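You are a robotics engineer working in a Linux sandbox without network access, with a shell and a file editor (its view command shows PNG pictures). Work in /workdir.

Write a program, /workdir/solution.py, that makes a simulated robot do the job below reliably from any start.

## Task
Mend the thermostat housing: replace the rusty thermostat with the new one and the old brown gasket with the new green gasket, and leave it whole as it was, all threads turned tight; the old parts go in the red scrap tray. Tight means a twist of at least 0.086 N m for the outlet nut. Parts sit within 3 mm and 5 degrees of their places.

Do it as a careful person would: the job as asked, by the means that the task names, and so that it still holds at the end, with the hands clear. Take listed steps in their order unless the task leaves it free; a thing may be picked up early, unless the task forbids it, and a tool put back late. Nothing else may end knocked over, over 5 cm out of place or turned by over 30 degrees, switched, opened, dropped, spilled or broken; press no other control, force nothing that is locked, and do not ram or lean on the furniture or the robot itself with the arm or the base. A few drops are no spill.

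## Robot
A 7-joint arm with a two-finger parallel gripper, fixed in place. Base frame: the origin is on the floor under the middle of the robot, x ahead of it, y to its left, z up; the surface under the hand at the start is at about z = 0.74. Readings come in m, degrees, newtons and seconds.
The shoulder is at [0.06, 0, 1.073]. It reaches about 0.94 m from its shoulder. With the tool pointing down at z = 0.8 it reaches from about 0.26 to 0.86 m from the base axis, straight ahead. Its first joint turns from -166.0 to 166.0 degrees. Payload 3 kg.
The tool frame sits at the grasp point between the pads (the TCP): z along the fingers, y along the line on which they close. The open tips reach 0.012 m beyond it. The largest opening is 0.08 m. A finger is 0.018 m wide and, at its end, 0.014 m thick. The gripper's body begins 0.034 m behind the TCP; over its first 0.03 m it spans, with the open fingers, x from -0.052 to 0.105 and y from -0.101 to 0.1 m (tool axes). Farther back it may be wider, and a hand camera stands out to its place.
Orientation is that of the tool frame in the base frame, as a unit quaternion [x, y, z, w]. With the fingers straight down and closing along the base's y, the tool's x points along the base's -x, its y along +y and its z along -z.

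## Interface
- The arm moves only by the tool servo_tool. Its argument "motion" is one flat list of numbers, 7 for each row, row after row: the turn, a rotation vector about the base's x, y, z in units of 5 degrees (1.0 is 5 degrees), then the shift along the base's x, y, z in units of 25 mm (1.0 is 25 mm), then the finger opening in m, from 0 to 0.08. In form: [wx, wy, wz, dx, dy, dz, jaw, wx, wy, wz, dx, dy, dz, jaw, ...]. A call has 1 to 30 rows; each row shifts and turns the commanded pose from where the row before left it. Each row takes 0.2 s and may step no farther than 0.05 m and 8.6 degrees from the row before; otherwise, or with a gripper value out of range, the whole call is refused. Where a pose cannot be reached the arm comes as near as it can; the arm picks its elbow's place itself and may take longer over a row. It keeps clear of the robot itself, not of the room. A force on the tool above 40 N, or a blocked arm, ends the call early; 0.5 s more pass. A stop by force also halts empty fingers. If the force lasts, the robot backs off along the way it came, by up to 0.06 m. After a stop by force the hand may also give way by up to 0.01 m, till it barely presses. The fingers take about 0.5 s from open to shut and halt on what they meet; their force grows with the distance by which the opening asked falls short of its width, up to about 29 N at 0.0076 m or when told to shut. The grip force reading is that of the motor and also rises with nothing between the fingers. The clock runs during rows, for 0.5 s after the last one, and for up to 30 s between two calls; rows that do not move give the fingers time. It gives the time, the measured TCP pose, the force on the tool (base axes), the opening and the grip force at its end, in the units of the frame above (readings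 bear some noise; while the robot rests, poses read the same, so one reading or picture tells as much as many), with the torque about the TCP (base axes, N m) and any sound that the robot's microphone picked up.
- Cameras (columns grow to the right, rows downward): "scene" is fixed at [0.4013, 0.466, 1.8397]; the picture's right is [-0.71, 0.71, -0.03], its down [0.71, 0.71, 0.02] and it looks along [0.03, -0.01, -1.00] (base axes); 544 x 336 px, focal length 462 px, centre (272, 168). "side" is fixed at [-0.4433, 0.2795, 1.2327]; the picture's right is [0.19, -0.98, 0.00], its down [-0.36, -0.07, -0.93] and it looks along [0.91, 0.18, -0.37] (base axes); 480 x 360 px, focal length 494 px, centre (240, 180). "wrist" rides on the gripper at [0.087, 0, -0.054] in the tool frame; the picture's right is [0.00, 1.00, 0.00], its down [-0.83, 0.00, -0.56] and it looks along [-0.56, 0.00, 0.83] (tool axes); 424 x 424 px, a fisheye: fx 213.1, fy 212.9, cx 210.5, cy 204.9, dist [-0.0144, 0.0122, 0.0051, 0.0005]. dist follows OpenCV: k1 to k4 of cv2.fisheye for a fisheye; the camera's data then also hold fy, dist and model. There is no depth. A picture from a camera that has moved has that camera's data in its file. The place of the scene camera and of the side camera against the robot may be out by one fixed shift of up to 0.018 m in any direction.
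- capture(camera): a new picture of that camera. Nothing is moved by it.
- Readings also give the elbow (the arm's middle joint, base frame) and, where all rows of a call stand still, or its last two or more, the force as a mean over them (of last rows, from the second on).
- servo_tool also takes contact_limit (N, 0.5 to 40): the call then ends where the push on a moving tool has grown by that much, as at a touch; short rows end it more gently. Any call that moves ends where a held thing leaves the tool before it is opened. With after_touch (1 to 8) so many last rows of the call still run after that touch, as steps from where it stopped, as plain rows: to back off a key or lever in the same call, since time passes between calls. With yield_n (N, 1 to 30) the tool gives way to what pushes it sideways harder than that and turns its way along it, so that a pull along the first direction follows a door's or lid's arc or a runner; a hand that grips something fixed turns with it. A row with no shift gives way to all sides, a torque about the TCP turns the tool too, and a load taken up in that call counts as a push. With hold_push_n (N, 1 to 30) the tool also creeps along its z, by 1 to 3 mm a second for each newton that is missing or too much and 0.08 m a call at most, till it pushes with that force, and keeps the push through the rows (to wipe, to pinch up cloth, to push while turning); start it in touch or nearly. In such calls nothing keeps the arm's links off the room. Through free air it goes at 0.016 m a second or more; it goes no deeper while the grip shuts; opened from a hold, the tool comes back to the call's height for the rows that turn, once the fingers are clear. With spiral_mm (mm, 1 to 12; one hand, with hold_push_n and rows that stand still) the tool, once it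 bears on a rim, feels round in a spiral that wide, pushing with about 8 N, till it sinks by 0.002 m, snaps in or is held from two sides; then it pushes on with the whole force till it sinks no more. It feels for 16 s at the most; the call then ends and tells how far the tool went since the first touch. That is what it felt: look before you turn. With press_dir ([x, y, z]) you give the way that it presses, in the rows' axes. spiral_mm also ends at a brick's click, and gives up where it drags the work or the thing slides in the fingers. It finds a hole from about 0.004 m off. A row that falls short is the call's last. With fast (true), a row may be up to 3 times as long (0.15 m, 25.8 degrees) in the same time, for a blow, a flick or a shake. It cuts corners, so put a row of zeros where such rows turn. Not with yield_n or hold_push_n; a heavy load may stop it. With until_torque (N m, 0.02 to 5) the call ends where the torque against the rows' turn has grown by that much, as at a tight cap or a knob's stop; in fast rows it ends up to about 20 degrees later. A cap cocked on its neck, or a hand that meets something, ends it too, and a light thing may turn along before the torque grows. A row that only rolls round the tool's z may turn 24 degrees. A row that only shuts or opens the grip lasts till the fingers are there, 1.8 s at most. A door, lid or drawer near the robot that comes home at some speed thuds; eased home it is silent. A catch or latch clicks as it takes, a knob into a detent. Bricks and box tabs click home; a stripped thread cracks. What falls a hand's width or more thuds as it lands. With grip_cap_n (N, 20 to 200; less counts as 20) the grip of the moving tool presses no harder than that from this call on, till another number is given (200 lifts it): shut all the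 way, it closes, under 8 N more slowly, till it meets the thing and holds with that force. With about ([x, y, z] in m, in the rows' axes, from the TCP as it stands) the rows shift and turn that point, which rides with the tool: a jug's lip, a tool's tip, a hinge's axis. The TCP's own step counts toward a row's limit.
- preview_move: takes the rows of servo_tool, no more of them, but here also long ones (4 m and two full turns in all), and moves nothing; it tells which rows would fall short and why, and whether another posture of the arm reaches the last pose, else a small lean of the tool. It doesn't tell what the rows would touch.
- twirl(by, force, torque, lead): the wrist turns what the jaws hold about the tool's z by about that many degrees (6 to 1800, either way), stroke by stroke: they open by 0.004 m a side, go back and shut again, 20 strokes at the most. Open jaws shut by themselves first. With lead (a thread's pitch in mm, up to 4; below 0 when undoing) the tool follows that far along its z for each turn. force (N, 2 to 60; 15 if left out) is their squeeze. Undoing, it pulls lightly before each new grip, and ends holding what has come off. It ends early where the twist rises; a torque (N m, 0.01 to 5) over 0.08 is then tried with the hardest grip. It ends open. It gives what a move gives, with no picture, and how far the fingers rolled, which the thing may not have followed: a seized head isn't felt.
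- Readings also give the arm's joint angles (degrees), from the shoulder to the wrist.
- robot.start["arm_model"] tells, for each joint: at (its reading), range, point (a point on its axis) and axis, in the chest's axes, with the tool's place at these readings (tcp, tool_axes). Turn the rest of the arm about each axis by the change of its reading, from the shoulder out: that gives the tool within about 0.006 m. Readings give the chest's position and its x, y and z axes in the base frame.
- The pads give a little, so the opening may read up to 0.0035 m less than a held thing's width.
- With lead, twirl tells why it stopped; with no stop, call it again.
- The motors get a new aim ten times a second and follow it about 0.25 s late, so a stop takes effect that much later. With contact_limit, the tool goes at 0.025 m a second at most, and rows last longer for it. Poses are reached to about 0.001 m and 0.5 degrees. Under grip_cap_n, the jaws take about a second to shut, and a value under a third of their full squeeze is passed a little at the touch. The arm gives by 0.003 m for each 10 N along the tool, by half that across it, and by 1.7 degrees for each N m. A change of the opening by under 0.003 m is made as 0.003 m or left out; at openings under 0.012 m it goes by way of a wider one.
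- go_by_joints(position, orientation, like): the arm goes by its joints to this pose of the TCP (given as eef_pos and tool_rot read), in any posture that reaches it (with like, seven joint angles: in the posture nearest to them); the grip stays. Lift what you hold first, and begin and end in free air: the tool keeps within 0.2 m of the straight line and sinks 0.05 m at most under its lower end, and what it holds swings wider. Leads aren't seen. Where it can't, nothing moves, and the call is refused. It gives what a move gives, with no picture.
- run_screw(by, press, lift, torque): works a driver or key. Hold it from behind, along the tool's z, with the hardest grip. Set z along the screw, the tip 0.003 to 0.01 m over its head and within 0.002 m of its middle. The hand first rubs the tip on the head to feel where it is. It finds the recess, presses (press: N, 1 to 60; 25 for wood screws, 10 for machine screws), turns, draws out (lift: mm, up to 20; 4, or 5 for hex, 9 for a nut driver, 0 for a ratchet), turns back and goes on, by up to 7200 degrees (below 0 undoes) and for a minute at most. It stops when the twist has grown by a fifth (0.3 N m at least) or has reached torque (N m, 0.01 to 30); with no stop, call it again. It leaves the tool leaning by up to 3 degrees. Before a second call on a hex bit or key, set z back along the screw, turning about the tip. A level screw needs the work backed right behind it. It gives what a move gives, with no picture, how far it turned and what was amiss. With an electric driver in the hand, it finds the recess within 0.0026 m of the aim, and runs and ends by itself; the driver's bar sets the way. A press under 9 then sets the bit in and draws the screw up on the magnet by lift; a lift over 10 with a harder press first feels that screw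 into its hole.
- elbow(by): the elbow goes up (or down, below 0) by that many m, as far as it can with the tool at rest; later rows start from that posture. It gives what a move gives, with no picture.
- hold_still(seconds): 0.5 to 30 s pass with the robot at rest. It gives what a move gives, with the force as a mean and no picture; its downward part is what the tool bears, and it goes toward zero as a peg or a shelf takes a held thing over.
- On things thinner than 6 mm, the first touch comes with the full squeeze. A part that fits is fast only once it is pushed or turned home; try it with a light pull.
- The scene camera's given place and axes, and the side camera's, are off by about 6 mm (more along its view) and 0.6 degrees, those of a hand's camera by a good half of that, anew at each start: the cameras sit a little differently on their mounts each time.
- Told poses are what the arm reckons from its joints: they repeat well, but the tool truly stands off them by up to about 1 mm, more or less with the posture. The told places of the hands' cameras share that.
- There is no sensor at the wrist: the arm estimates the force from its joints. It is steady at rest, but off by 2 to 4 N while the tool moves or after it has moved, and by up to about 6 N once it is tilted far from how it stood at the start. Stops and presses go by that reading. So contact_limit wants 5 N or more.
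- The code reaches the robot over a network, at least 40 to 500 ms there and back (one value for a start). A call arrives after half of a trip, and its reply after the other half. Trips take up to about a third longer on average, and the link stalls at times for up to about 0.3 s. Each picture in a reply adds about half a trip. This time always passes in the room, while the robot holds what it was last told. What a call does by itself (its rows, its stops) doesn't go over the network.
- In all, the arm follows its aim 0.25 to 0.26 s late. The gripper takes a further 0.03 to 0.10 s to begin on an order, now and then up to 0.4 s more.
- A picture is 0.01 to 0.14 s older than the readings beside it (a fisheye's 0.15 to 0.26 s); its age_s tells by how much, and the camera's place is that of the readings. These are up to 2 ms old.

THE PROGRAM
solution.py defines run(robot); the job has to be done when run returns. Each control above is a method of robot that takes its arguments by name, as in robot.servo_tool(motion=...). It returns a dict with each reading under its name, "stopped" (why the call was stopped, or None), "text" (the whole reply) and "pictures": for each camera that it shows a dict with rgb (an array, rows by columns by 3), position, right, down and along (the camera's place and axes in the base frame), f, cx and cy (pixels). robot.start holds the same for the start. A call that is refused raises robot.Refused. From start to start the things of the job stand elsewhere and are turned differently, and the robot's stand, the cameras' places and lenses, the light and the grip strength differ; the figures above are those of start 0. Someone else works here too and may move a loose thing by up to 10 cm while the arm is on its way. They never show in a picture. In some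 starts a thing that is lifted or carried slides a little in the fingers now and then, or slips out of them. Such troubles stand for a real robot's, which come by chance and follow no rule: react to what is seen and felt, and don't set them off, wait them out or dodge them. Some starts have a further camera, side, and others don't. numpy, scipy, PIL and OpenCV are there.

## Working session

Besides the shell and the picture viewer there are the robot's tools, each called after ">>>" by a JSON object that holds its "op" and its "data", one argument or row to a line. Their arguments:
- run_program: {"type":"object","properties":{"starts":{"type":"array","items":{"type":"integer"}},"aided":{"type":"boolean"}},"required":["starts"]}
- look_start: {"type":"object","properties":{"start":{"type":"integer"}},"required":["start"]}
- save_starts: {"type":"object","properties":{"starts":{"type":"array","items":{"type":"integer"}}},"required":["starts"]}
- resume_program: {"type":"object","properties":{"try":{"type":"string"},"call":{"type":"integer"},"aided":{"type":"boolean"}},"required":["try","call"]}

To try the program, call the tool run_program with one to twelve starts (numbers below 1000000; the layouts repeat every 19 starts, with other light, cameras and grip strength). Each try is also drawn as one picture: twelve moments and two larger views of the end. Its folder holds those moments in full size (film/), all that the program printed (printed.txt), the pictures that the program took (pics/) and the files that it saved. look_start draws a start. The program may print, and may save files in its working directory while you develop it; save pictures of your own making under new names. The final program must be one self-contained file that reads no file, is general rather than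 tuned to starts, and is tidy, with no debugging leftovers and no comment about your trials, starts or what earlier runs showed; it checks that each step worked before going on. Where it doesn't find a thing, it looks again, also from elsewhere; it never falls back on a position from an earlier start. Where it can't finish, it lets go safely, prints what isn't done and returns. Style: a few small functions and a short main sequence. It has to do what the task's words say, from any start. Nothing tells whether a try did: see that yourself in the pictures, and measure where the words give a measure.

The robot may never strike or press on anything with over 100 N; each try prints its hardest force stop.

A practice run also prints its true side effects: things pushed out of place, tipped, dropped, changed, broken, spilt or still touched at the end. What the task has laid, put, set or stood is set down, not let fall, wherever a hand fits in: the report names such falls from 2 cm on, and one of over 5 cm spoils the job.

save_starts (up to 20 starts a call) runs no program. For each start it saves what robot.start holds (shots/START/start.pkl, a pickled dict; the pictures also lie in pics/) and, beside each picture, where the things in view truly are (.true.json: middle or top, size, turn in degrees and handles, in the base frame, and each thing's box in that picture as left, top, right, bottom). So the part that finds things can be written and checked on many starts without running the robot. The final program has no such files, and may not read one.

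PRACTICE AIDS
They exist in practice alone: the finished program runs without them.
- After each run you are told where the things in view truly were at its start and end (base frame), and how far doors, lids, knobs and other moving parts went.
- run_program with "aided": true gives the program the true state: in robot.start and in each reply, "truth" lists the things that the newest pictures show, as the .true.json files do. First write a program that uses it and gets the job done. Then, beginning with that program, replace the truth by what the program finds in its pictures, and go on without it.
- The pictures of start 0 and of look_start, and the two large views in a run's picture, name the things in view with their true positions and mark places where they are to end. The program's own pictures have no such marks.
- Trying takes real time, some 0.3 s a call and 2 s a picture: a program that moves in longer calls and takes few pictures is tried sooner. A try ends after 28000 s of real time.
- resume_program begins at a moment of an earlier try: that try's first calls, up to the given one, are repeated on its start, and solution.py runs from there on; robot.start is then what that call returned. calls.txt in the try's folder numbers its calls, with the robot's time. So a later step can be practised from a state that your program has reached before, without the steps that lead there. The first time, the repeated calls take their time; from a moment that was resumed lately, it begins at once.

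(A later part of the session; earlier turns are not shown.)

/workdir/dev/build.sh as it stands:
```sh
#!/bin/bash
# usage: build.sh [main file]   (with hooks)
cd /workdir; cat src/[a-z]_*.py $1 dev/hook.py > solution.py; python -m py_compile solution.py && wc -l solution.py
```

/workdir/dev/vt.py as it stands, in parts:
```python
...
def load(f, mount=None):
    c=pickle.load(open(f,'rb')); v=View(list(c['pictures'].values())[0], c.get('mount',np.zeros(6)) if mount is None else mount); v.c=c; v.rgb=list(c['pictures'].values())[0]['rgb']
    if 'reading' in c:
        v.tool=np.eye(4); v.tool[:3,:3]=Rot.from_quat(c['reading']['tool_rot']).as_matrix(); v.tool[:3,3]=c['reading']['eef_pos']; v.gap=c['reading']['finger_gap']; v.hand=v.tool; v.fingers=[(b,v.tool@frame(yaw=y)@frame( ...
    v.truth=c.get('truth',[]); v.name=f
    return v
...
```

View /workdir/tmp/m.png

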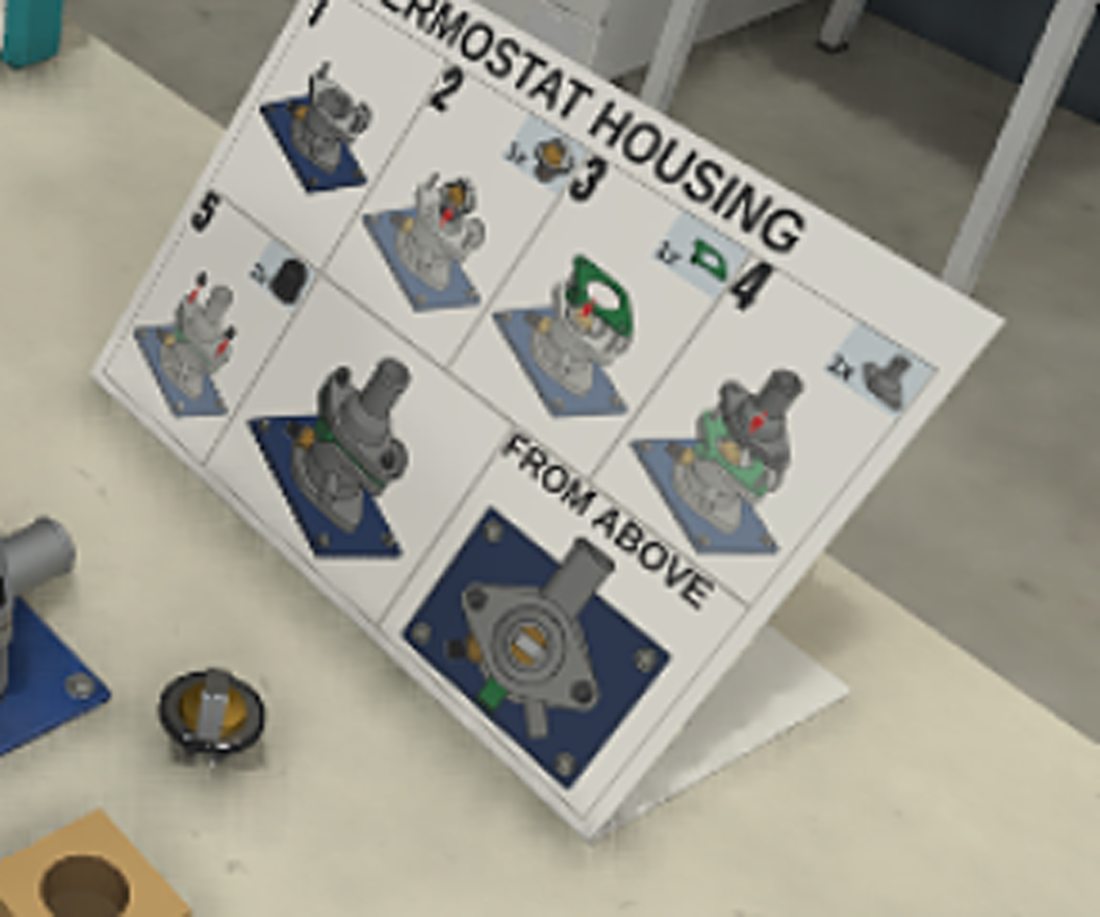

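>>> {"op": "run_program", "data": {
  "starts": [212,213,214,215,216,217,218,219,220,221,222,223]
}}

```text
start 212: the program ran to its end; ended at 1453 s after 935 calls; force stops 0; side effects: none; picture: runs/042_start212/film.png
truly, at the start (base frame, m): new thermostat middle [0.489, 0.448, 0.765], turned 19.0 degrees; new green gasket middle [0.82, 0.154, 0.749], turned -150.0 degrees; water outlet middle [0.587, 0.516, 0.85], turned -45.0 degrees; outlet nut middle [0.55, 0.553, 0.829], turned -45.0 degrees; outlet nut middle [0.624, 0.479, 0.829], turned -45.0 degrees; old brown gasket middle [0.579, 0.509, 0.819], turned -45.0 degrees; red scrap tray inside top [0.382, 0.721, 0.744], turned -45.0 degrees
truly, at the end (base frame, m): new thermostat middle [0.586, 0.517, 0.805], turned 135.0 degrees; new green gasket middle [0.579, 0.509, 0.819], turned -45.0 degrees; water outlet middle [0.586, 0.516, 0.85], turned -45.0 degrees; outlet nut middle [0.55, 0.553, 0.829], turned -108.0 degrees; outlet nut middle [0.624, 0.479, 0.829], turned 17.0 degrees; rusty thermostat middle [0.428, 0.674, 0.769], turned -150.0 degrees; old brown gasket middle [0.352, 0.754, 0.753], turned 30.0 degrees; red scrap tray inside top [0.382, 0.721, 0.744], turned -45.0 degrees; red scrap tray middle [0.382, 0.721, 0.755], turned -45.0 degrees
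While trying to take off the left nut: the part slipped out of the fingers.
While trying to fit the new gasket: the part slipped out of the fingers.
The thermostat and the gasket are replaced, both nuts are tight and the old parts lie in the tray.

start 213: the program ran to its end; ended at 1332 s after 887 calls; force stops 0; side effects: none; picture: runs/042_start213/film.png
truly, at the start (base frame, m): new thermostat middle [0.747, 0.337, 0.765], turned -12.0 degrees; new green gasket middle [0.651, 0.241, 0.749], turned -86.0 degrees; water outlet middle [0.445, 0.516, 0.85], turned -45.0 degrees; outlet nut middle [0.409, 0.553, 0.829], turned -45.0 degrees; outlet nut middle [0.482, 0.479, 0.829], turned -45.0 degrees; old brown gasket middle [0.438, 0.509, 0.819], turned -45.0 degrees; red scrap tray inside top [0.24, 0.721, 0.744], turned -45.0 degrees; thermostat rest middle [0.552, 0.354, 0.756], turned -45.0 degrees
truly, at the end (base frame, m): new thermostat middle [0.446, 0.516, 0.805], turned 135.0 degrees; new green gasket middle [0.438, 0.508, 0.819], turned -45.0 degrees; water outlet middle [0.445, 0.516, 0.85], turned -45.0 degrees; outlet nut middle [0.409, 0.553, 0.829], turned -48.0 degrees; outlet nut middle [0.482, 0.479, 0.829], turned 12.0 degrees; rusty thermostat middle [0.287, 0.675, 0.769], turned -150.0 degrees; old brown gasket middle [0.209, 0.753, 0.753], turned 31.0 degrees; red scrap tray inside top [0.24, 0.721, 0.744], turned -45.0 degrees; red scrap tray middle [0.24, 0.721, 0.755], turned -45.0 degrees
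The thermostat and the gasket are replaced, both nuts are tight and the old parts lie in the tray.

start 214: the program ran to its end; ended at 1487 s after 905 calls; force stops 0; side effects: none; picture: runs/042_start214/film.png
truly, at the start (base frame, m): new thermostat middle [0.546, 0.48, 0.765], turned 52.0 degrees; new green gasket middle [0.726, 0.389, 0.749], turned 180.0 degrees; water outlet middle [0.41, 0.552, 0.85], turned -45.0 degrees; outlet nut middle [0.373, 0.588, 0.829], turned -45.0 degrees; outlet nut middle [0.447, 0.515, 0.829], turned -45.0 degrees; old brown gasket middle [0.403, 0.544, 0.819], turned -45.0 degrees; red scrap tray inside top [0.205, 0.757, 0.744], turned -45.0 degrees
truly, at the end (base frame, m): new thermostat middle [0.41, 0.552, 0.805], turned 135.0 degrees; new green gasket middle [0.403, 0.543, 0.819], turned -45.0 degrees; water outlet middle [0.41, 0.551, 0.85], turned -45.0 degrees; outlet nut middle [0.373, 0.588, 0.829], turned 53.0 degrees; outlet nut middle [0.447, 0.515, 0.829], turned -7.0 degrees; rusty thermostat middle [0.252, 0.709, 0.769], turned -30.0 degrees; old brown gasket middle [0.174, 0.789, 0.753], turned 30.0 degrees; red scrap tray inside top [0.205, 0.757, 0.744], turned -45.0 degrees; red scrap tray middle [0.205, 0.757, 0.755], turned -45.0 degrees; leaflet middle [0.56, 0.757, 0.873], turned -29.0 degrees
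The thermostat and the gasket are replaced, both nuts are tight and the old parts lie in the tray.

start 215: the program ran to its end; ended at 1691 s after 941 calls; force stops 0; side effects: none; picture: runs/042_start215/film.png
truly, at the start (base frame, m): new thermostat middle [0.655, 0.535, 0.765], turned -138.0 degrees; new green gasket middle [0.578, 0.189, 0.749], turned 114.0 degrees; water outlet middle [0.445, 0.516, 0.85], turned -45.0 degrees; outlet nut middle [0.409, 0.553, 0.829], turned -45.0 degrees; outlet nut middle [0.482, 0.479, 0.829], turned -45.0 degrees; rusty thermostat middle [0.445, 0.516, 0.805], turned -45.0 degrees; old brown gasket middle [0.438, 0.509, 0.819], turned -45.0 degrees; red scrap tray inside top [0.24, 0.721, 0.744], turned -45.0 degrees
truly, at the end (base frame, m): new thermostat middle [0.446, 0.516, 0.805], turned -45.0 degrees; new green gasket middle [0.437, 0.509, 0.819], turned -45.0 degrees; water outlet middle [0.445, 0.516, 0.85], turned -45.0 degrees; outlet nut middle [0.409, 0.553, 0.829], turned 73.0 degrees; outlet nut middle [0.482, 0.479, 0.829], turned 13.0 degrees; rusty thermostat middle [0.306, 0.717, 0.767], turned -41.0 degrees; old brown gasket middle [0.21, 0.752, 0.753], turned 31.0 degrees; red scrap tray inside top [0.24, 0.722, 0.744], turned -45.0 degrees; red scrap tray middle [0.24, 0.722, 0.755], turned -45.0 degrees; leaflet middle [0.64, 0.812, 0.873], turned -47.0 degrees
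While trying to take out the old gasket: the fingers missed the old gasket.
The thermostat and the gasket are replaced, both nuts are tight and the old parts lie in the tray.

start 216: the program ran to its end; ended at 1537 s after 988 calls; force stops 0; side effects: none; picture: runs/042_start216/film.png
truly, at the start (base frame, m): new thermostat middle [0.668, -0.318, 0.765], turned -97.0 degrees; new green gasket middle [0.673, -0.154, 0.749], turned 154.0 degrees; water outlet middle [0.58, 0.0, 0.85], turned -90.0 degrees; outlet nut middle [0.58, 0.052, 0.829], turned -90.0 degrees; outlet nut middle [0.58, -0.052, 0.829], turned -90.0 degrees; old brown gasket middle [0.569, 0.0, 0.819], turned -90.0 degrees; red scrap tray inside top [0.58, 0.29, 0.744], turned -90.0 degrees; red scrap tray middle [0.58, 0.29, 0.755], turned -90.0 degrees
truly, at the end (base frame, m): new thermostat middle [0.581, 0.0, 0.805], turned 90.0 degrees; new green gasket middle [0.569, -0.001, 0.819], turned -90.0 degrees; water outlet middle [0.58, 0.0, 0.85], turned -90.0 degrees; outlet nut middle [0.58, 0.052, 0.829], turned -90.0 degrees; outlet nut middle [0.58, -0.052, 0.829], turned -30.0 degrees; rusty thermostat middle [0.581, 0.355, 0.769], turned -90.0 degrees; old brown gasket middle [0.581, 0.246, 0.753], turned -150.0 degrees; red scrap tray inside top [0.58, 0.29, 0.744], turned -90.0 degrees; red scrap tray middle [0.58, 0.29, 0.755], turned -90.0 degrees
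While trying to take off the left nut: the part slipped out of the fingers.
While trying to take off the water outlet: the part slipped out of the fingers.
While trying to fit the new thermostat: the part slipped out of the fingers.
The thermostat and the gasket are replaced, both nuts are tight and the old parts lie in the tray.

start 217: the program ran to its end; ended at 1358 s after 879 calls; force stops 0; side effects: none; picture: runs/042_start217/film.png
truly, at the start (base frame, m): new thermostat middle [0.645, -0.177, 0.765], turned -118.0 degrees; new green gasket middle [0.417, -0.301, 0.749], turned 104.0 degrees; water outlet middle [0.58, 0.0, 0.85], turned -90.0 degrees; outlet nut middle [0.58, 0.052, 0.829], turned -90.0 degrees; outlet nut middle [0.58, -0.052, 0.829], turned -90.0 degrees; old brown gasket middle [0.569, 0.0, 0.819], turned -90.0 degrees; red scrap tray inside top [0.58, 0.29, 0.744], turned -90.0 degrees; red scrap tray middle [0.58, 0.29, 0.755], turned -90.0 degrees
truly, at the end (base frame, m): new thermostat middle [0.581, 0.0, 0.805], turned -90.0 degrees; new green gasket middle [0.57, 0.0, 0.819], turned -90.0 degrees; water outlet middle [0.58, 0.0, 0.85], turned -90.0 degrees; outlet nut middle [0.58, 0.052, 0.829], turned -91.0 degrees; outlet nut middle [0.58, -0.052, 0.829], turned -31.0 degrees; rusty thermostat middle [0.581, 0.222, 0.769], turned -90.0 degrees; old brown gasket middle [0.58, 0.334, 0.753], turned -30.0 degrees; red scrap tray inside top [0.58, 0.291, 0.744], turned -90.0 degrees; red scrap tray middle [0.58, 0.291, 0.755], turned -90.0 degrees; leaflet middle [0.905, 0.137, 0.873], turned -83.0 degrees
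The thermostat and the gasket are replaced, both nuts are tight and the old parts lie in the tray.

start 218: the program ran to its end; ended at 879 s after 523 calls; force stops 0; side effects: none; picture: runs/042_start218/film.png
truly, at the start (base frame, m): new thermostat middle [0.508, 0.559, 0.765], turned -94.0 degrees; new green gasket middle [0.735, 0.152, 0.749], turned -3.0 degrees; water outlet middle [0.516, 0.445, 0.85], turned -45.0 degrees; outlet nut middle [0.479, 0.482, 0.829], turned -45.0 degrees; outlet nut middle [0.553, 0.409, 0.829], turned -45.0 degrees; old brown gasket middle [0.509, 0.438, 0.819], turned -45.0 degrees; red scrap tray inside top [0.311, 0.651, 0.744], turned -45.0 degrees; thermostat rest middle [0.622, 0.283, 0.756], turned -45.0 degrees
truly, at the end (base frame, m): new thermostat middle [0.516, 0.446, 0.805], turned -45.0 degrees; new green gasket middle [0.508, 0.439, 0.819], turned -45.0 degrees; water outlet middle [0.364, 0.221, 0.767], turned -25.0 degrees; outlet nut middle [0.262, 0.417, 0.746], turned -120.0 degrees; outlet nut middle [0.488, 0.191, 0.746], turned 0.0 degrees; rusty thermostat middle [0.358, 0.603, 0.769], turned -90.0 degrees; old brown gasket middle [0.28, 0.683, 0.753], turned 30.0 degrees; red scrap tray inside top [0.311, 0.651, 0.744], turned -45.0 degrees; thermostat rest middle [0.622, 0.283, 0.756], turned -45.0 degrees
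While trying to take off the water outlet: the part slipped out of the fingers.
Stopped: it found no way there; nothing moved. Not done: fit the water outlet; fit and tighten the left nut; fit and tighten the right nut; leave the old gasket in the tray; leave the rusty thermostat in the tray

start 219: the program ran to its end; ended at 1527 s after 877 calls; force stops 0; side effects: none; picture: runs/042_start219/film.png
truly, at the start (base frame, m): new thermostat middle [0.34, 0.558, 0.765], turned -129.0 degrees; new green gasket middle [0.657, 0.222, 0.749], turned 77.0 degrees; water outlet middle [0.445, 0.516, 0.85], turned -45.0 degrees; outlet nut middle [0.409, 0.553, 0.829], turned -45.0 degrees; outlet nut middle [0.482, 0.479, 0.829], turned -45.0 degrees; rusty thermostat middle [0.445, 0.516, 0.805], turned -45.0 degrees; old brown gasket middle [0.438, 0.509, 0.819], turned -45.0 degrees; red scrap tray inside top [0.24, 0.721, 0.744], turned -45.0 degrees
truly, at the end (base frame, m): new thermostat middle [0.445, 0.516, 0.805], turned 135.0 degrees; new green gasket middle [0.438, 0.509, 0.819], turned -45.0 degrees; water outlet middle [0.445, 0.515, 0.85], turned -45.0 degrees; outlet nut middle [0.409, 0.553, 0.829], turned -52.0 degrees; outlet nut middle [0.482, 0.479, 0.829], turned 11.0 degrees; rusty thermostat middle [0.288, 0.675, 0.769], turned -150.0 degrees; old brown gasket middle [0.209, 0.753, 0.753], turned 30.0 degrees; red scrap tray inside top [0.24, 0.721, 0.744], turned -45.0 degrees; red scrap tray middle [0.24, 0.721, 0.755], turned -45.0 degrees; leaflet middle [0.691, 0.589, 0.873], turned -50.0 degrees
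The thermostat and the gasket are replaced, both nuts are tight and the old parts lie in the tray.

start 220: the program ran to its end; ended at 1489 s after 873 calls; force stops 0; side effects: none; picture: runs/042_start220/film.png
truly, at the start (base frame, m): new thermostat middle [0.628, 0.39, 0.765], turned 45.0 degrees; new green gasket middle [0.719, 0.253, 0.749], turned 147.0 degrees; water outlet middle [0.445, 0.516, 0.85], turned -45.0 degrees; outlet nut middle [0.409, 0.553, 0.829], turned -45.0 degrees; outlet nut middle [0.482, 0.479, 0.829], turned -45.0 degrees; old brown gasket middle [0.438, 0.509, 0.819], turned -45.0 degrees; red scrap tray inside top [0.24, 0.721, 0.744], turned -45.0 degrees
truly, at the end (base frame, m): new thermostat middle [0.445, 0.516, 0.805], turned 135.0 degrees; new green gasket middle [0.439, 0.508, 0.819], turned -45.0 degrees; water outlet middle [0.446, 0.516, 0.85], turned -45.0 degrees; outlet nut middle [0.409, 0.553, 0.829], turned 74.0 degrees; outlet nut middle [0.482, 0.479, 0.829], turned 17.0 degrees; rusty thermostat middle [0.287, 0.675, 0.769], turned 0.0 degrees; old brown gasket middle [0.209, 0.753, 0.753], turned 30.0 degrees; red scrap tray inside top [0.24, 0.722, 0.744], turned -45.0 degrees; red scrap tray middle [0.24, 0.722, 0.755], turned -45.0 degrees
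The thermostat and the gasket are replaced, both nuts are tight and the old parts lie in the tray.

start 221: the program ran to its end; ended at 1616 s after 1022 calls; force stops 1, the hardest at 40 N; side effects: none; picture: runs/042_start221/film.png
truly, at the start (base frame, m): new thermostat middle [0.644, 0.265, 0.765], turned -162.0 degrees; new green gasket middle [0.541, -0.271, 0.749], turned -23.0 degrees; water outlet middle [0.63, 0.15, 0.85], turned -90.0 degrees; outlet nut middle [0.63, 0.202, 0.829], turned -90.0 degrees; outlet nut middle [0.63, 0.098, 0.829], turned -90.0 degrees; old brown gasket middle [0.619, 0.15, 0.819], turned -90.0 degrees; red scrap tray inside top [0.63, 0.44, 0.744], turned -90.0 degrees; thermostat rest middle [0.59, -0.04, 0.756], turned -90.0 degrees
truly, at the end (base frame, m): new thermostat middle [0.63, 0.15, 0.805], turned -90.0 degrees; new green gasket middle [0.62, 0.151, 0.819], turned -90.0 degrees; water outlet middle [0.629, 0.15, 0.85], turned 90.0 degrees; outlet nut middle [0.63, 0.202, 0.829], turned -92.0 degrees; outlet nut middle [0.63, 0.098, 0.829], turned -31.0 degrees; rusty thermostat middle [0.632, 0.375, 0.769], turned -30.0 degrees; old brown gasket middle [0.631, 0.484, 0.753], turned -30.0 degrees; red scrap tray inside top [0.63, 0.44, 0.744], turned -90.0 degrees; red scrap tray middle [0.63, 0.44, 0.755], turned -90.0 degrees
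While trying to take off the water outlet: the part slipped out of the fingers.
While trying to fit the water outlet: stopped in row 1: the force on the tool passed its limit at 40 N (the readings are from after the stop); the commanded pose is now the measured one.
While trying to fit the water outlet: the part slipped out of the fingers.
While trying to fit the water outlet: the part slipped out of the fingers.
The thermostat and the gasket are replaced, both nuts are tight and the old parts lie in the tray.

start 222: the program ran to its end; ended at 1368 s after 883 calls; force stops 0; side effects: none; picture: runs/042_start222/film.png
truly, at the start (base frame, m): new thermostat middle [0.598, 0.478, 0.765], turned 88.0 degrees; new green gasket middle [0.671, 0.303, 0.749], turned 42.0 degrees; water outlet middle [0.445, 0.516, 0.85], turned -45.0 degrees; outlet nut middle [0.409, 0.553, 0.829], turned -45.0 degrees; outlet nut middle [0.482, 0.479, 0.829], turned -45.0 degrees; old brown gasket middle [0.438, 0.509, 0.819], turned -45.0 degrees; red scrap tray inside top [0.24, 0.721, 0.744], turned -45.0 degrees; thermostat rest middle [0.552, 0.354, 0.756], turned -45.0 degrees
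truly, at the end (base frame, m): new thermostat middle [0.446, 0.517, 0.805], turned 135.0 degrees; new green gasket middle [0.438, 0.51, 0.819], turned -45.0 degrees; water outlet middle [0.445, 0.516, 0.85], turned -45.0 degrees; outlet nut middle [0.409, 0.553, 0.829], turned 67.0 degrees; outlet nut middle [0.482, 0.479, 0.829], turned 10.0 degrees; rusty thermostat middle [0.287, 0.673, 0.769], turned -120.0 degrees; old brown gasket middle [0.21, 0.752, 0.753], turned 30.0 degrees; red scrap tray inside top [0.24, 0.721, 0.744], turned -45.0 degrees; red scrap tray middle [0.24, 0.721, 0.755], turned -45.0 degrees
The thermostat and the gasket are replaced, both nuts are tight and the old parts lie in the tray.

start 223: the program ran to its end; ended at 1383 s after 867 calls; force stops 0; side effects: none; picture: runs/042_start223/film.png
truly, at the start (base frame, m): new thermostat middle [0.636, 0.485, 0.765], turned -63.0 degrees; new green gasket middle [0.76, 0.32, 0.749], turned -107.0 degrees; water outlet middle [0.481, 0.552, 0.85], turned -45.0 degrees; outlet nut middle [0.444, 0.588, 0.829], turned -45.0 degrees; outlet nut middle [0.518, 0.515, 0.829], turned -45.0 degrees; old brown gasket middle [0.473, 0.544, 0.819], turned -45.0 degrees; red scrap tray inside top [0.276, 0.757, 0.744], turned -45.0 degrees; thermostat rest middle [0.587, 0.389, 0.756], turned -45.0 degrees
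truly, at the end (base frame, m): new thermostat middle [0.481, 0.551, 0.805], turned -45.0 degrees; new green gasket middle [0.474, 0.544, 0.819], turned -45.0 degrees; water outlet middle [0.48, 0.552, 0.85], turned -45.0 degrees; outlet nut middle [0.444, 0.588, 0.829], turned 72.0 degrees; outlet nut middle [0.518, 0.515, 0.829], turned 13.0 degrees; rusty thermostat middle [0.323, 0.71, 0.769], turned -60.0 degrees; old brown gasket middle [0.245, 0.789, 0.753], turned 30.0 degrees; red scrap tray inside top [0.276, 0.757, 0.744], turned -45.0 degrees; red scrap tray middle [0.276, 0.757, 0.755], turned -45.0 degrees; leaflet middle [0.561, 0.8, 0.873], turned -49.0 degrees
The thermostat and the gasket are replaced, both nuts are tight and the old parts lie in the tray.
```

View /workdir/runs/042_start218/film.png

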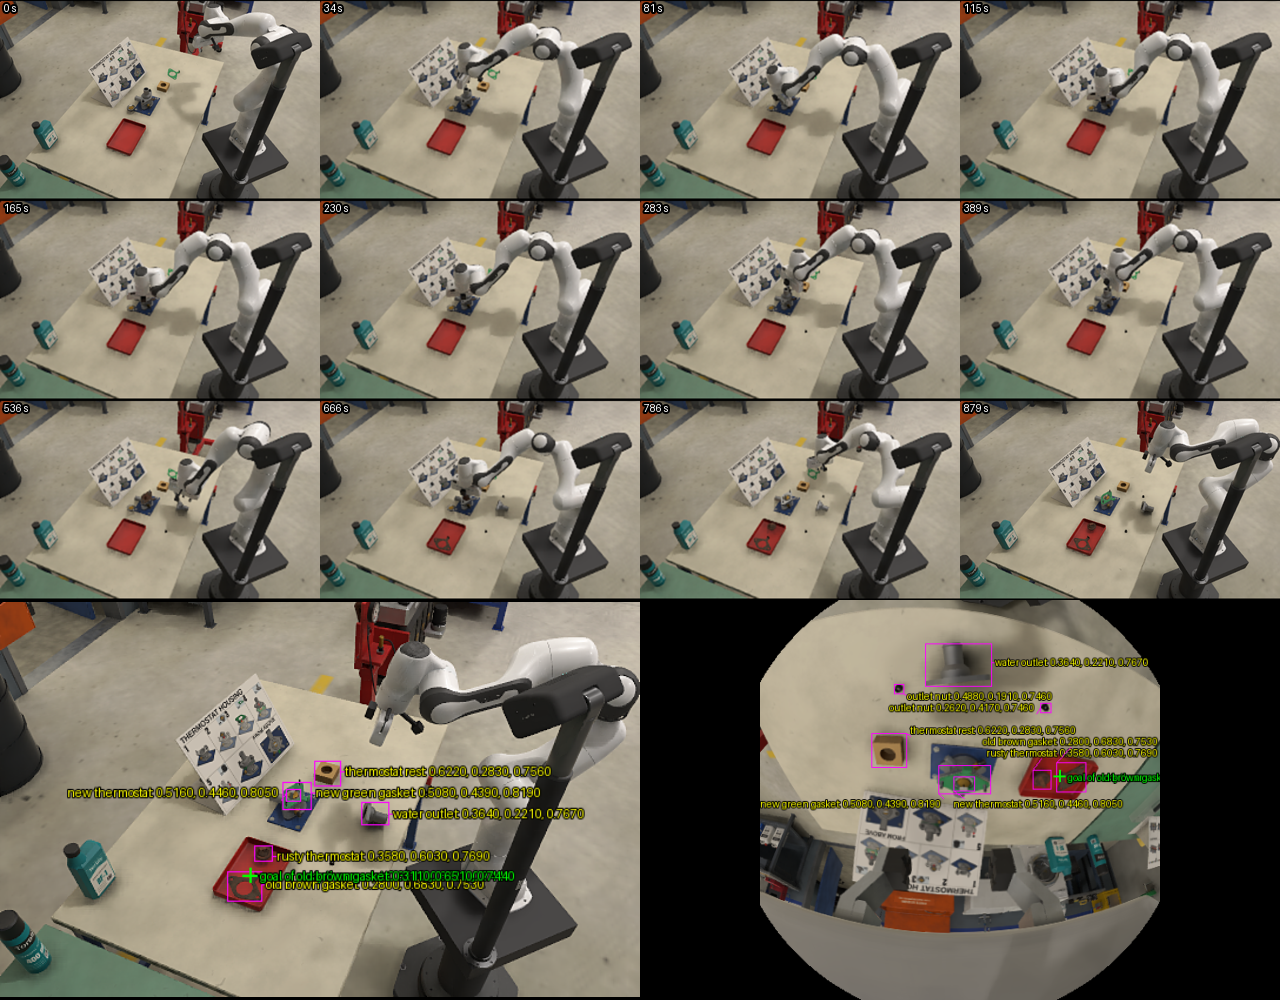

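```bash
cd /workdir && tail -22 runs/042_start218/calls.txt | tr '\n' ';'; cp solution.py tmp/solution_042.py; dev/build.sh
```

```text
500 845.0 s hold_still;501 845.1 s capture;502 847.9 s servo_tool;503 851.3 s servo_tool;504 852.1 s servo_tool;505 852.9 s servo_tool;506 853.7 s servo_tool;507 854.5 s servo_tool;508 859.6 s servo_tool;509 860.4 s servo_tool;510 861.2 s servo_tool;511 862.1 s servo_tool;512 862.9 s servo_tool;513 864.4 s servo_tool;514 865.6 s hold_still;515 865.7 s capture;516 870.0 s servo_tool;517 874.3 s servo_tool;518 875.3 s servo_tool;519 876.7 s servo_tool;520 877.8 s servo_tool;521 878.8 s servo_tool;1794 solution.py
```

>>> {"op": "run_program", "data": {
  "starts": [218,221],
  "aided": true
}}

```text
start 218: the program ran to its end; ended at 1517 s after 953 calls; force stops 0; side effects: none; picture: runs/043_start218/film.png
truly, at the start (base frame, m): new thermostat middle [0.508, 0.559, 0.765], turned -94.0 degrees; new green gasket middle [0.735, 0.152, 0.749], turned -3.0 degrees; water outlet middle [0.516, 0.445, 0.85], turned -45.0 degrees; outlet nut middle [0.479, 0.482, 0.829], turned -45.0 degrees; outlet nut middle [0.553, 0.409, 0.829], turned -45.0 degrees; old brown gasket middle [0.509, 0.438, 0.819], turned -45.0 degrees; red scrap tray inside top [0.311, 0.651, 0.744], turned -45.0 degrees; thermostat rest middle [0.622, 0.283, 0.756], turned -45.0 degrees
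truly, at the end (base frame, m): new thermostat middle [0.516, 0.446, 0.805], turned -45.0 degrees; new green gasket middle [0.509, 0.438, 0.819], turned -45.0 degrees; water outlet middle [0.516, 0.446, 0.85], turned 134.0 degrees; outlet nut middle [0.479, 0.482, 0.829], turned -43.0 degrees; rusty thermostat middle [0.357, 0.604, 0.769], turned 180.0 degrees; old brown gasket middle [0.28, 0.683, 0.753], turned 30.0 degrees; red scrap tray inside top [0.311, 0.651, 0.744], turned -45.0 degrees; red scrap tray middle [0.311, 0.651, 0.755], turned -45.0 degrees; leaflet middle [0.778, 0.553, 0.873], turned -53.0 degrees
While trying to take off the left nut: the part slipped out of the fingers.
While trying to fit the water outlet: the part slipped out of the fingers.
The thermostat and the gasket are replaced, both nuts are tight and the old parts lie in the tray.

start 221: the program ran to its end; ended at 1404 s after 929 calls; force stops 0; side effects: none; picture: runs/043_start221/film.png
truly, at the start (base frame, m): new thermostat middle [0.644, 0.265, 0.765], turned -162.0 degrees; new green gasket middle [0.541, -0.271, 0.749], turned -23.0 degrees; water outlet middle [0.63, 0.15, 0.85], turned -90.0 degrees; outlet nut middle [0.63, 0.202, 0.829], turned -90.0 degrees; outlet nut middle [0.63, 0.098, 0.829], turned -90.0 degrees; old brown gasket middle [0.619, 0.15, 0.819], turned -90.0 degrees; red scrap tray inside top [0.63, 0.44, 0.744], turned -90.0 degrees; thermostat rest middle [0.59, -0.04, 0.756], turned -90.0 degrees
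truly, at the end (base frame, m): new thermostat middle [0.631, 0.15, 0.805], turned -90.0 degrees; new green gasket middle [0.619, 0.15, 0.819], turned -90.0 degrees; water outlet middle [0.629, 0.15, 0.85], turned -90.0 degrees; outlet nut middle [0.63, 0.202, 0.829], turned -92.0 degrees; outlet nut middle [0.63, 0.098, 0.829], turned -30.0 degrees; rusty thermostat middle [0.63, 0.373, 0.769], turned -120.0 degrees; old brown gasket middle [0.631, 0.484, 0.753], turned -30.0 degrees; red scrap tray inside top [0.63, 0.44, 0.744], turned -90.0 degrees; red scrap tray middle [0.63, 0.44, 0.755], turned -90.0 degrees
While trying to fit the new gasket: the part slipped out of the fingers.
While trying to fit and tighten the right nut: the fingers missed the right nut.
The thermostat and the gasket are replaced, both nuts are tight and the old parts lie in the tray.
```

```bash
cd /workdir && cat > tmp/peek.py <<'P'
def run(robot):
    s = robot.start
    for k in ('clock', 'eef_pos', 'tool_rot', 'finger_gap', 'wrist_force', 'joint angles', 'elbow', 'stopped'):
        print(k, s.get(k))
    print(s.get('text', '')[:600])
P
cp tmp/peek.py solution.py; python - <<'P'
import glob,json,numpy as np
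for d,lo,hi in (('runs/042_start218',485,999),('runs/042_start221',490,700)):
    js=sorted(glob.glob(d+'/pics/*_wrist.json'),key=lambda f:int(f.split('/')[-1].split('_')[0]))
    print(d)
    for f in js:
        n=int(f.split('/')[-1].split('_')[0]); p=json.load(open(f))
        if lo<=n<=hi:
            r,dn,al=[np.array(p[k]) for k in ('right','down','along')]
            x=-0.83*dn-0.56*al; z=-0.56*dn+0.83*al
            tcp=np.array(p['position'])-0.087*x+0.054*z
            print(n,tcp.round(3),'z',z.round(2),'yaw %.0f'%(np.degrees(np.arctan2(r[1],r[0]))-90))
P
```

```text
runs/042_start218
488 [0.509 0.56  0.791] z [-0.02 -0.19 -0.98] yaw 85
493 [0.516 0.447 0.887] z [ 0.13 -0.14 -0.98] yaw -225
503 [0.516 0.445 0.88 ] z [-0.01  0.   -1.  ] yaw -226
506 [0.515 0.445 0.88 ] z [-0.   -0.01 -1.  ] yaw -136
510 [0.734 0.151 0.835] z [-0.01 -0.01 -1.  ] yaw -167
513 [0.735 0.151 0.834] z [-0.01  0.01 -1.  ] yaw -257
528 [0.732 0.105 0.755] z [ 0.01  0.   -1.  ] yaw -3
532 [0.476 0.406 0.874] z [ 0.01 -0.02 -1.  ] yaw -46
544 [0.509 0.438 0.876] z [ 0.    0.01 -1.  ] yaw 44
548 [0.508 0.439 0.876] z [-0.   -0.01 -1.  ] yaw -135
552 [0.383 0.248 0.841] z [-0. -0. -1.] yaw -142
555 [0.385 0.248 0.84 ] z [-0.    0.01 -1.  ] yaw -262
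569 [0.374 0.234 0.768] z [ 0.17  0.21 -0.96] yaw 52
runs/042_start221
493 [0.63  0.373 0.835] z [-0. -0. -1.] yaw -27
497 [0.641 0.263 0.835] z [-0.   -0.01 -1.  ] yaw -66
500 [0.643 0.263 0.884] z [ 0. -0. -1.] yaw 24
514 [0.645 0.264 0.792] z [-0.27 -0.09 -0.96] yaw 18
518 [0.631 0.151 0.889] z [-0.01 -0.29 -0.96] yaw 90
531 [0.63  0.149 0.88 ] z [-0.  0. -1.] yaw 75
534 [0.629 0.15  0.88 ] z [-0. -0. -1.] yaw -195
538 [ 0.539 -0.27   0.834] z [ 0. -0. -1.] yaw -240
541 [ 0.54  -0.272  0.834] z [-0.  0. -1.] yaw 31
551 [ 0.523 -0.313  0.756] z [-0.   -0.01 -1.  ] yaw -23
556 [0.574 0.151 0.874] z [-0.01 -0.   -1.  ] yaw -90
559 [0.574 0.151 0.846] z [-0.01 -0.   -1.  ] yaw -90
563 [0.574 0.15  0.874] z [-0.03 -0.01 -1.  ] yaw -91
575 [0.618 0.148 0.877] z [ 0.   -0.01 -1.  ] yaw -15
578 [0.618 0.151 0.877] z [-0.01  0.   -1.  ] yaw -195
582 [0.452 0.088 0.842] z [-0.01  0.   -1.  ] yaw -197
586 [0.453 0.087 0.841] z [ 0.01 -0.   -1.  ] yaw 43
600 [0.438 0.086 0.767] z [ 0.26  0.02 -0.97] yaw 3
604 [0.479 0.194 0.834] z [ 0.38 -0.67 -0.64] yaw -240
617 [0.476 0.199 0.86 ] z [-0. -0. -1.] yaw -244
621 [0.475 0.2   0.86 ] z [-0. -0. -1.] yaw -154
624 [0.48  0.191 0.844] z [-0. -0. -1.] yaw -156
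627 [0.482 0.191 0.844] z [-0.  0. -1.] yaw -246
641 [0.482 0.189 0.796] z [-0.17  0.06 -0.99] yaw -18
649 [0.541 0.173 0.939] z [-0.  0. -1.] yaw 20
652 [0.541 0.175 0.939] z [-0. -0. -1.] yaw -220
656 [0.54  0.174 0.94 ] z [ 0. -0. -1.] yaw -50
659 [0.511 0.183 0.843] z [ 0. -0. -1.] yaw -38
662 [0.512 0.185 0.844] z [-0. -0. -1.] yaw -248
666 [0.512 0.185 0.844] z [-0. -0. -1.] yaw -248
669 [0.512 0.184 0.843] z [-0.  0. -1.] yaw 22
678 [0.512 0.184 0.797] z [ 0.  0. -1.] yaw -1
687 [0.515 0.183 0.939] z [ 0. -0. -1.] yaw 22
690 [0.515 0.185 0.94 ] z [-0. -0. -1.] yaw -218
693 [0.514 0.183 0.939] z [ 0.   -0.01 -1.  ] yaw -48
696 [0.509 0.174 0.843] z [ 0. -0. -1.] yaw -39
699 [0.473 0.159 0.843] z [-0.  0. -1.] yaw 51
```

>>> {"op": "resume_program", "data": {
  "try": "042_start218",
  "call": 517,
  "aided": true
}}

```text
start 218: the program ran to its end; ended at 874 s after 0 calls; force stops 0; side effects: stat outlet is still touched; picture: runs/044_start218/film.png
truly, at the start (base frame, m): new thermostat middle [0.508, 0.559, 0.765], turned -94.0 degrees; new green gasket middle [0.735, 0.152, 0.749], turned -3.0 degrees; water outlet middle [0.516, 0.445, 0.85], turned -45.0 degrees; outlet nut middle [0.479, 0.482, 0.829], turned -45.0 degrees; outlet nut middle [0.553, 0.409, 0.829], turned -45.0 degrees; old brown gasket middle [0.509, 0.438, 0.819], turned -45.0 degrees; red scrap tray inside top [0.311, 0.651, 0.744], turned -45.0 degrees; thermostat rest middle [0.622, 0.283, 0.756], turned -45.0 degrees
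truly, at the end (base frame, m): new thermostat middle [0.516, 0.446, 0.805], turned -45.0 degrees; new green gasket middle [0.508, 0.439, 0.819], turned -45.0 degrees; water outlet middle [0.383, 0.247, 1.099], turned -31.0 degrees; outlet nut middle [0.262, 0.417, 0.746], turned -120.0 degrees; outlet nut middle [0.488, 0.191, 0.746], turned 0.0 degrees; rusty thermostat middle [0.358, 0.603, 0.769], turned -90.0 degrees; old brown gasket middle [0.28, 0.683, 0.753], turned 30.0 degrees; red scrap tray inside top [0.311, 0.651, 0.744], turned -45.0 degrees; thermostat rest middle [0.622, 0.283, 0.756], turned -45.0 degrees
clock 874.3
eef_pos [0.3727, 0.2345, 1.1009]
tool_rot [-0.432, 0.892, 0.058, 0.119]
finger_gap 0.0333
wrist_force [-0.1, -3.0, -6.5]
joint angles [-96.6, 51.3, 137.3, 151.5, -37.1, 59.2, 13.5]
elbow [0.0919, -0.2139, 1.3181]
stopped None
clock: 874.3
eef_pos: [0.3727, 0.2345, 1.1009]
tool_rot: [-0.432, 0.892, 0.058, 0.119]
wrist_force: [-0.1, -3.0, -6.5]
moment: [0.21, 0.0, 0.03]
finger_gap: 0.0333
grasp_force: 22.1
joint angles: [-96.6, 51.3, 137.3, 151.5, -37.1, 59.2, 13.5]
elbow: [0.0919, -0.2139, 1.3181]
joints allow a turn about the tool's z of: [120.0, -240.0]
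chest position: [-0.0001, -0.0, 1.0729]
chest axes: [[1.0, 0.0, 0.0], [0.0, 1.0, 0.0], [0.0, 0.0, 1.0]]
```

```bash
cd /workdir && grep -c go_by_joints runs/03[45]_*/calls.txt runs/04[0-3]_*/calls.txt | grep -v ':0' | tr '\n' ' '; python - <<'P'
import cv2,numpy as np
ims=[]
for n in (586,600,604,617,621,627,641,649,659,669,678,687):
    im=cv2.imread(f'runs/042_start221/pics/{n}_wrist.png')[20:380,32:392].copy(); cv2.putText(im,str(n),(5,20),0,0.7,(0,255,255),2); ims.append(im)
cv2.imwrite('tmp/m.png',np.vstack([np.hstack(ims[i:i+4]) for i in (0,4,8)]))
P
grep -n capture runs/042_start221/calls.txt | awk -F'[: ]' '$2>500 && $2<660 {printf "%s ",$2}'; echo; sed -n '540,566p' runs/042_start221/calls.txt | tr '\n' ';'
```

```text
runs/034_start38/calls.txt:1 runs/035_start54/calls.txt:3 504 507 511 523 526 530 533 547 551 564 567 570 573 587 595 598 601 604 607 611 614 623 631 634 637 640 643 647 650 
540 907.2 s servo_tool;541 907.9 s servo_tool;542 908.7 s servo_tool;543 909.4 s servo_tool;544 910.2 s servo_tool;545 911.6 s servo_tool;546 912.7 s hold_still;547 912.7 s capture;548 916.6 s servo_tool;549 921.3 s servo_tool;550 922.4 s hold_still;551 922.4 s capture;552 924.2 s servo_tool;553 925.0 s servo_tool;554 925.8 s servo_tool;555 926.5 s servo_tool;556 927.3 s servo_tool;557 929.4 s servo_tool;558 930.3 s servo_tool;559 931.2 s servo_tool;560 933.2 s servo_tool;561 934.1 s servo_tool;562 936.5 s servo_tool;563 937.6 s hold_still;564 937.6 s capture;565 941.0 s servo_tool;566 942.1 s hold_still;
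```

View /workdir/tmp/m.png

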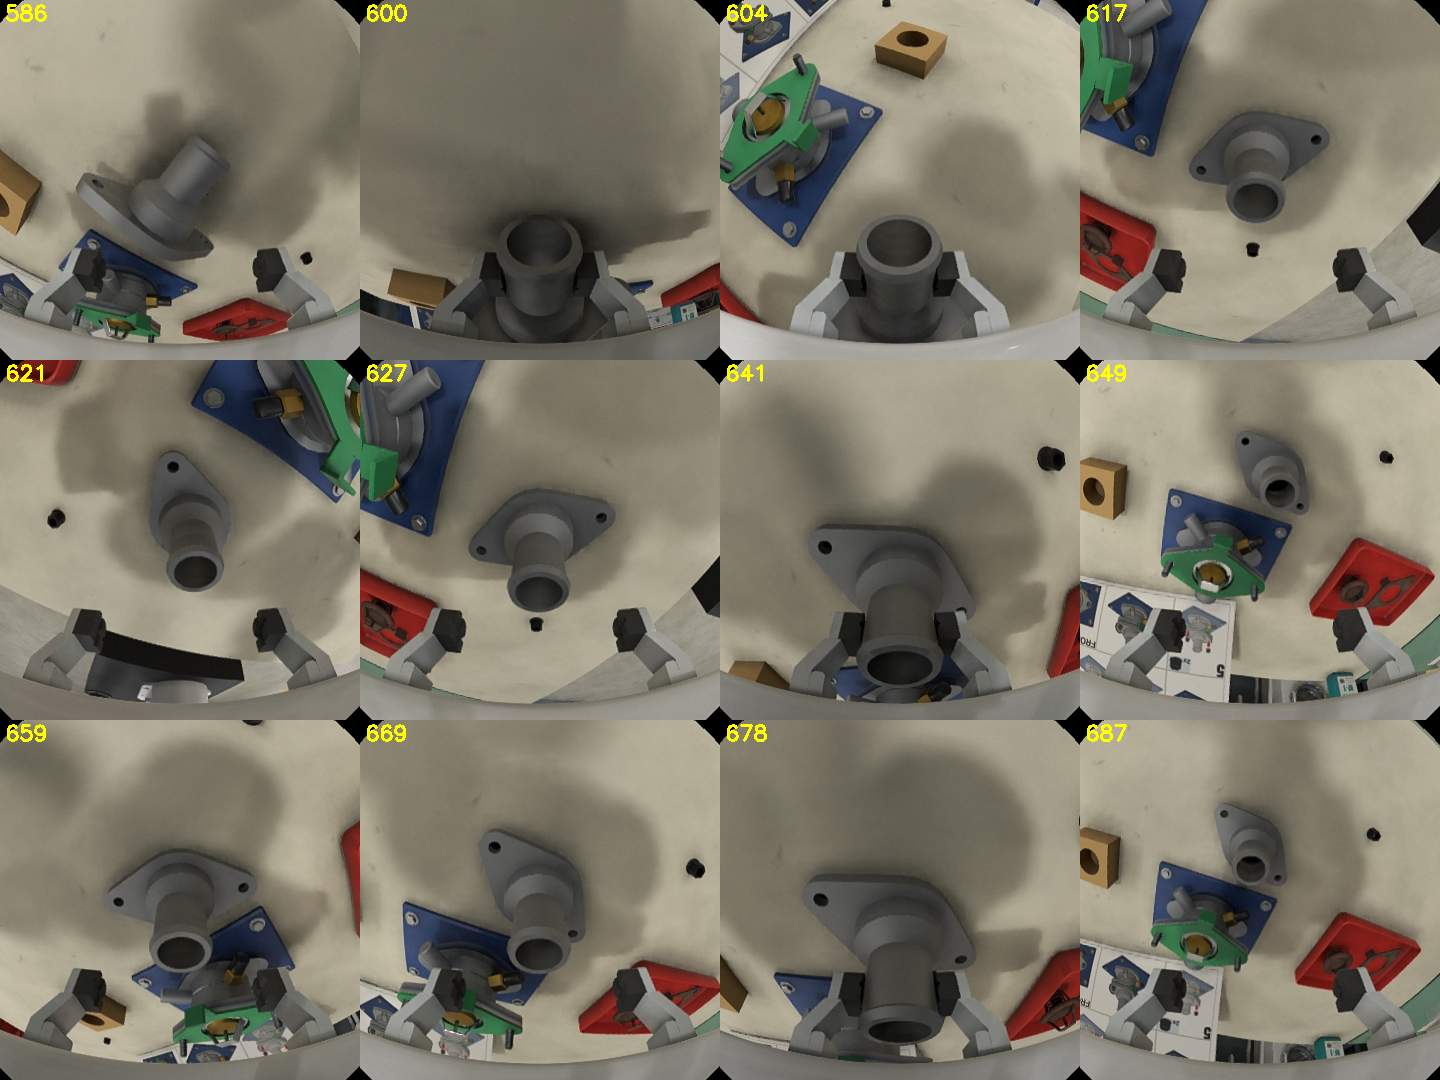

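>>> {"op": "resume_program", "data": {
  "try": "042_start221",
  "call": 557,
  "aided": true
}}

```text
start 221: the program ran to its end; ended at 929 s after 0 calls; force stops 0; side effects: stat outlet is still touched; picture: runs/045_start221/film.png
truly, at the start (base frame, m): new thermostat middle [0.644, 0.265, 0.765], turned -162.0 degrees; new green gasket middle [0.541, -0.271, 0.749], turned -23.0 degrees; water outlet middle [0.63, 0.15, 0.85], turned -90.0 degrees; outlet nut middle [0.63, 0.202, 0.829], turned -90.0 degrees; outlet nut middle [0.63, 0.098, 0.829], turned -90.0 degrees; old brown gasket middle [0.619, 0.15, 0.819], turned -90.0 degrees; red scrap tray inside top [0.63, 0.44, 0.744], turned -90.0 degrees; thermostat rest middle [0.59, -0.04, 0.756], turned -90.0 degrees
truly, at the end (base frame, m): new thermostat middle [0.63, 0.15, 0.805], turned -90.0 degrees; new green gasket middle [0.62, 0.151, 0.819], turned -90.0 degrees; water outlet middle [0.476, 0.199, 0.791], turned 36.0 degrees; outlet nut middle [0.43, 0.311, 0.746], turned -150.0 degrees; outlet nut middle [0.71, -0.17, 0.746], turned -60.0 degrees; rusty thermostat middle [0.632, 0.375, 0.769], turned -30.0 degrees; old brown gasket middle [0.631, 0.484, 0.753], turned -30.0 degrees; red scrap tray inside top [0.63, 0.44, 0.744], turned -90.0 degrees; thermostat rest middle [0.59, -0.04, 0.756], turned -90.0 degrees; red scrap tray middle [0.63, 0.44, 0.755], turned -90.0 degrees; leaflet middle [0.879, 0.021, 0.873], turned -77.0 degrees
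clock 929.4
eef_pos [0.4784, 0.1941, 0.8065]
tool_rot [0.784, -0.454, 0.366, 0.214]
finger_gap 0.033
wrist_force [2.5, -2.0, -2.2]
joint angles [-5.2, 34.8, 45.3, 132.0, -80.4, 76.7, -20.7]
elbow [0.2921, 0.0379, 1.2986]
stopped stopped in row 7: the force on the tool changed by as much as was asked; the commanded pose now lies on the row's line, as far along as the tool got
clock: 929.4
eef_pos: [0.4784, 0.1941, 0.8065]
tool_rot: [0.784, -0.454, 0.366, 0.214]
wrist_force: [2.5, -2.0, -2.2]
moment: [0.13, 0.15, -0.07]
finger_gap: 0.033
grasp_force: 35.4
joint angles: [-5.2, 34.8, 45.3, 132.0, -80.4, 76.7, -20.7]
elbow: [0.2921, 0.0379, 1.2986]
joints allow a turn about the tool's z of: [140.0, -180.0]
chest position: [-0.0001, -0.0001, 1.0731]
chest axes: [[1.0, 0.0, 0.0], [0.0, 1.0, 0.0], [0.0, 0.0, 1.0]]
stopped in row 7: the force on the tool changed by as much as was asked; the commanded pose now lies on the row's line, as far along as the tool got
```

>>> {"op": "resume_program", "data": {
  "try": "042_start221",
  "call": 558,
  "aided": true
}}

```text
start 221: the program ran to its end; ended at 930 s after 0 calls; force stops 1, the hardest at 40 N; side effects: none; picture: runs/046_start221/film.png
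truly, at the start (base frame, m): new thermostat middle [0.644, 0.265, 0.765], turned -162.0 degrees; new green gasket middle [0.541, -0.271, 0.749], turned -23.0 degrees; water outlet middle [0.63, 0.15, 0.85], turned -90.0 degrees; outlet nut middle [0.63, 0.202, 0.829], turned -90.0 degrees; outlet nut middle [0.63, 0.098, 0.829], turned -90.0 degrees; old brown gasket middle [0.619, 0.15, 0.819], turned -90.0 degrees; red scrap tray inside top [0.63, 0.44, 0.744], turned -90.0 degrees; thermostat rest middle [0.59, -0.04, 0.756], turned -90.0 degrees
truly, at the end (base frame, m): new thermostat middle [0.63, 0.15, 0.805], turned -90.0 degrees; new green gasket middle [0.62, 0.151, 0.819], turned -90.0 degrees; water outlet middle [0.482, 0.19, 0.777], turned 42.0 degrees; outlet nut middle [0.43, 0.311, 0.746], turned -150.0 degrees; outlet nut middle [0.71, -0.17, 0.746], turned -60.0 degrees; rusty thermostat middle [0.632, 0.375, 0.769], turned -30.0 degrees; old brown gasket middle [0.631, 0.484, 0.753], turned -30.0 degrees; red scrap tray inside top [0.63, 0.44, 0.744], turned -90.0 degrees; thermostat rest middle [0.59, -0.04, 0.756], turned -90.0 degrees; red scrap tray middle [0.63, 0.44, 0.755], turned -90.0 degrees; leaflet middle [0.879, 0.021, 0.873], turned -77.0 degrees
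clock 930.3
eef_pos [0.4784, 0.194, 0.8064]
tool_rot [0.784, -0.454, 0.366, 0.214]
finger_gap 0.055
wrist_force [3.6, -4.1, -0.1]
joint angles [-5.2, 34.8, 45.3, 132.0, -80.4, 76.7, -20.7]
elbow [0.2921, 0.0379, 1.2991]
stopped stopped in row 1: the force on the tool passed its limit at 40 N (the readings are from after the stop); the commanded pose is now the measured one
clock: 930.3
eef_pos: [0.4784, 0.194, 0.8064]
tool_rot: [0.784, -0.454, 0.366, 0.214]
wrist_force: [3.6, -4.1, -0.1]
mean force: [1.61, -1.52, -0.16]
moment: [0.29, 0.4, -0.07]
finger_gap: 0.055
grasp_force: 0.3
joint angles: [-5.2, 34.8, 45.3, 132.0, -80.4, 76.7, -20.7]
elbow: [0.2921, 0.0379, 1.2991]
joints allow a turn about the tool's z of: [140.0, -180.0]
chest position: [-0.0001, -0.0001, 1.0731]
chest axes: [[1.0, 0.0, 0.0], [0.0, 1.0, 0.0], [0.0, 0.0, 1.0]]
stops so far: 1, the hardest at 40 N
stopped in row 1: the force on the tool passed its limit at 40 N (the readings are from after
```

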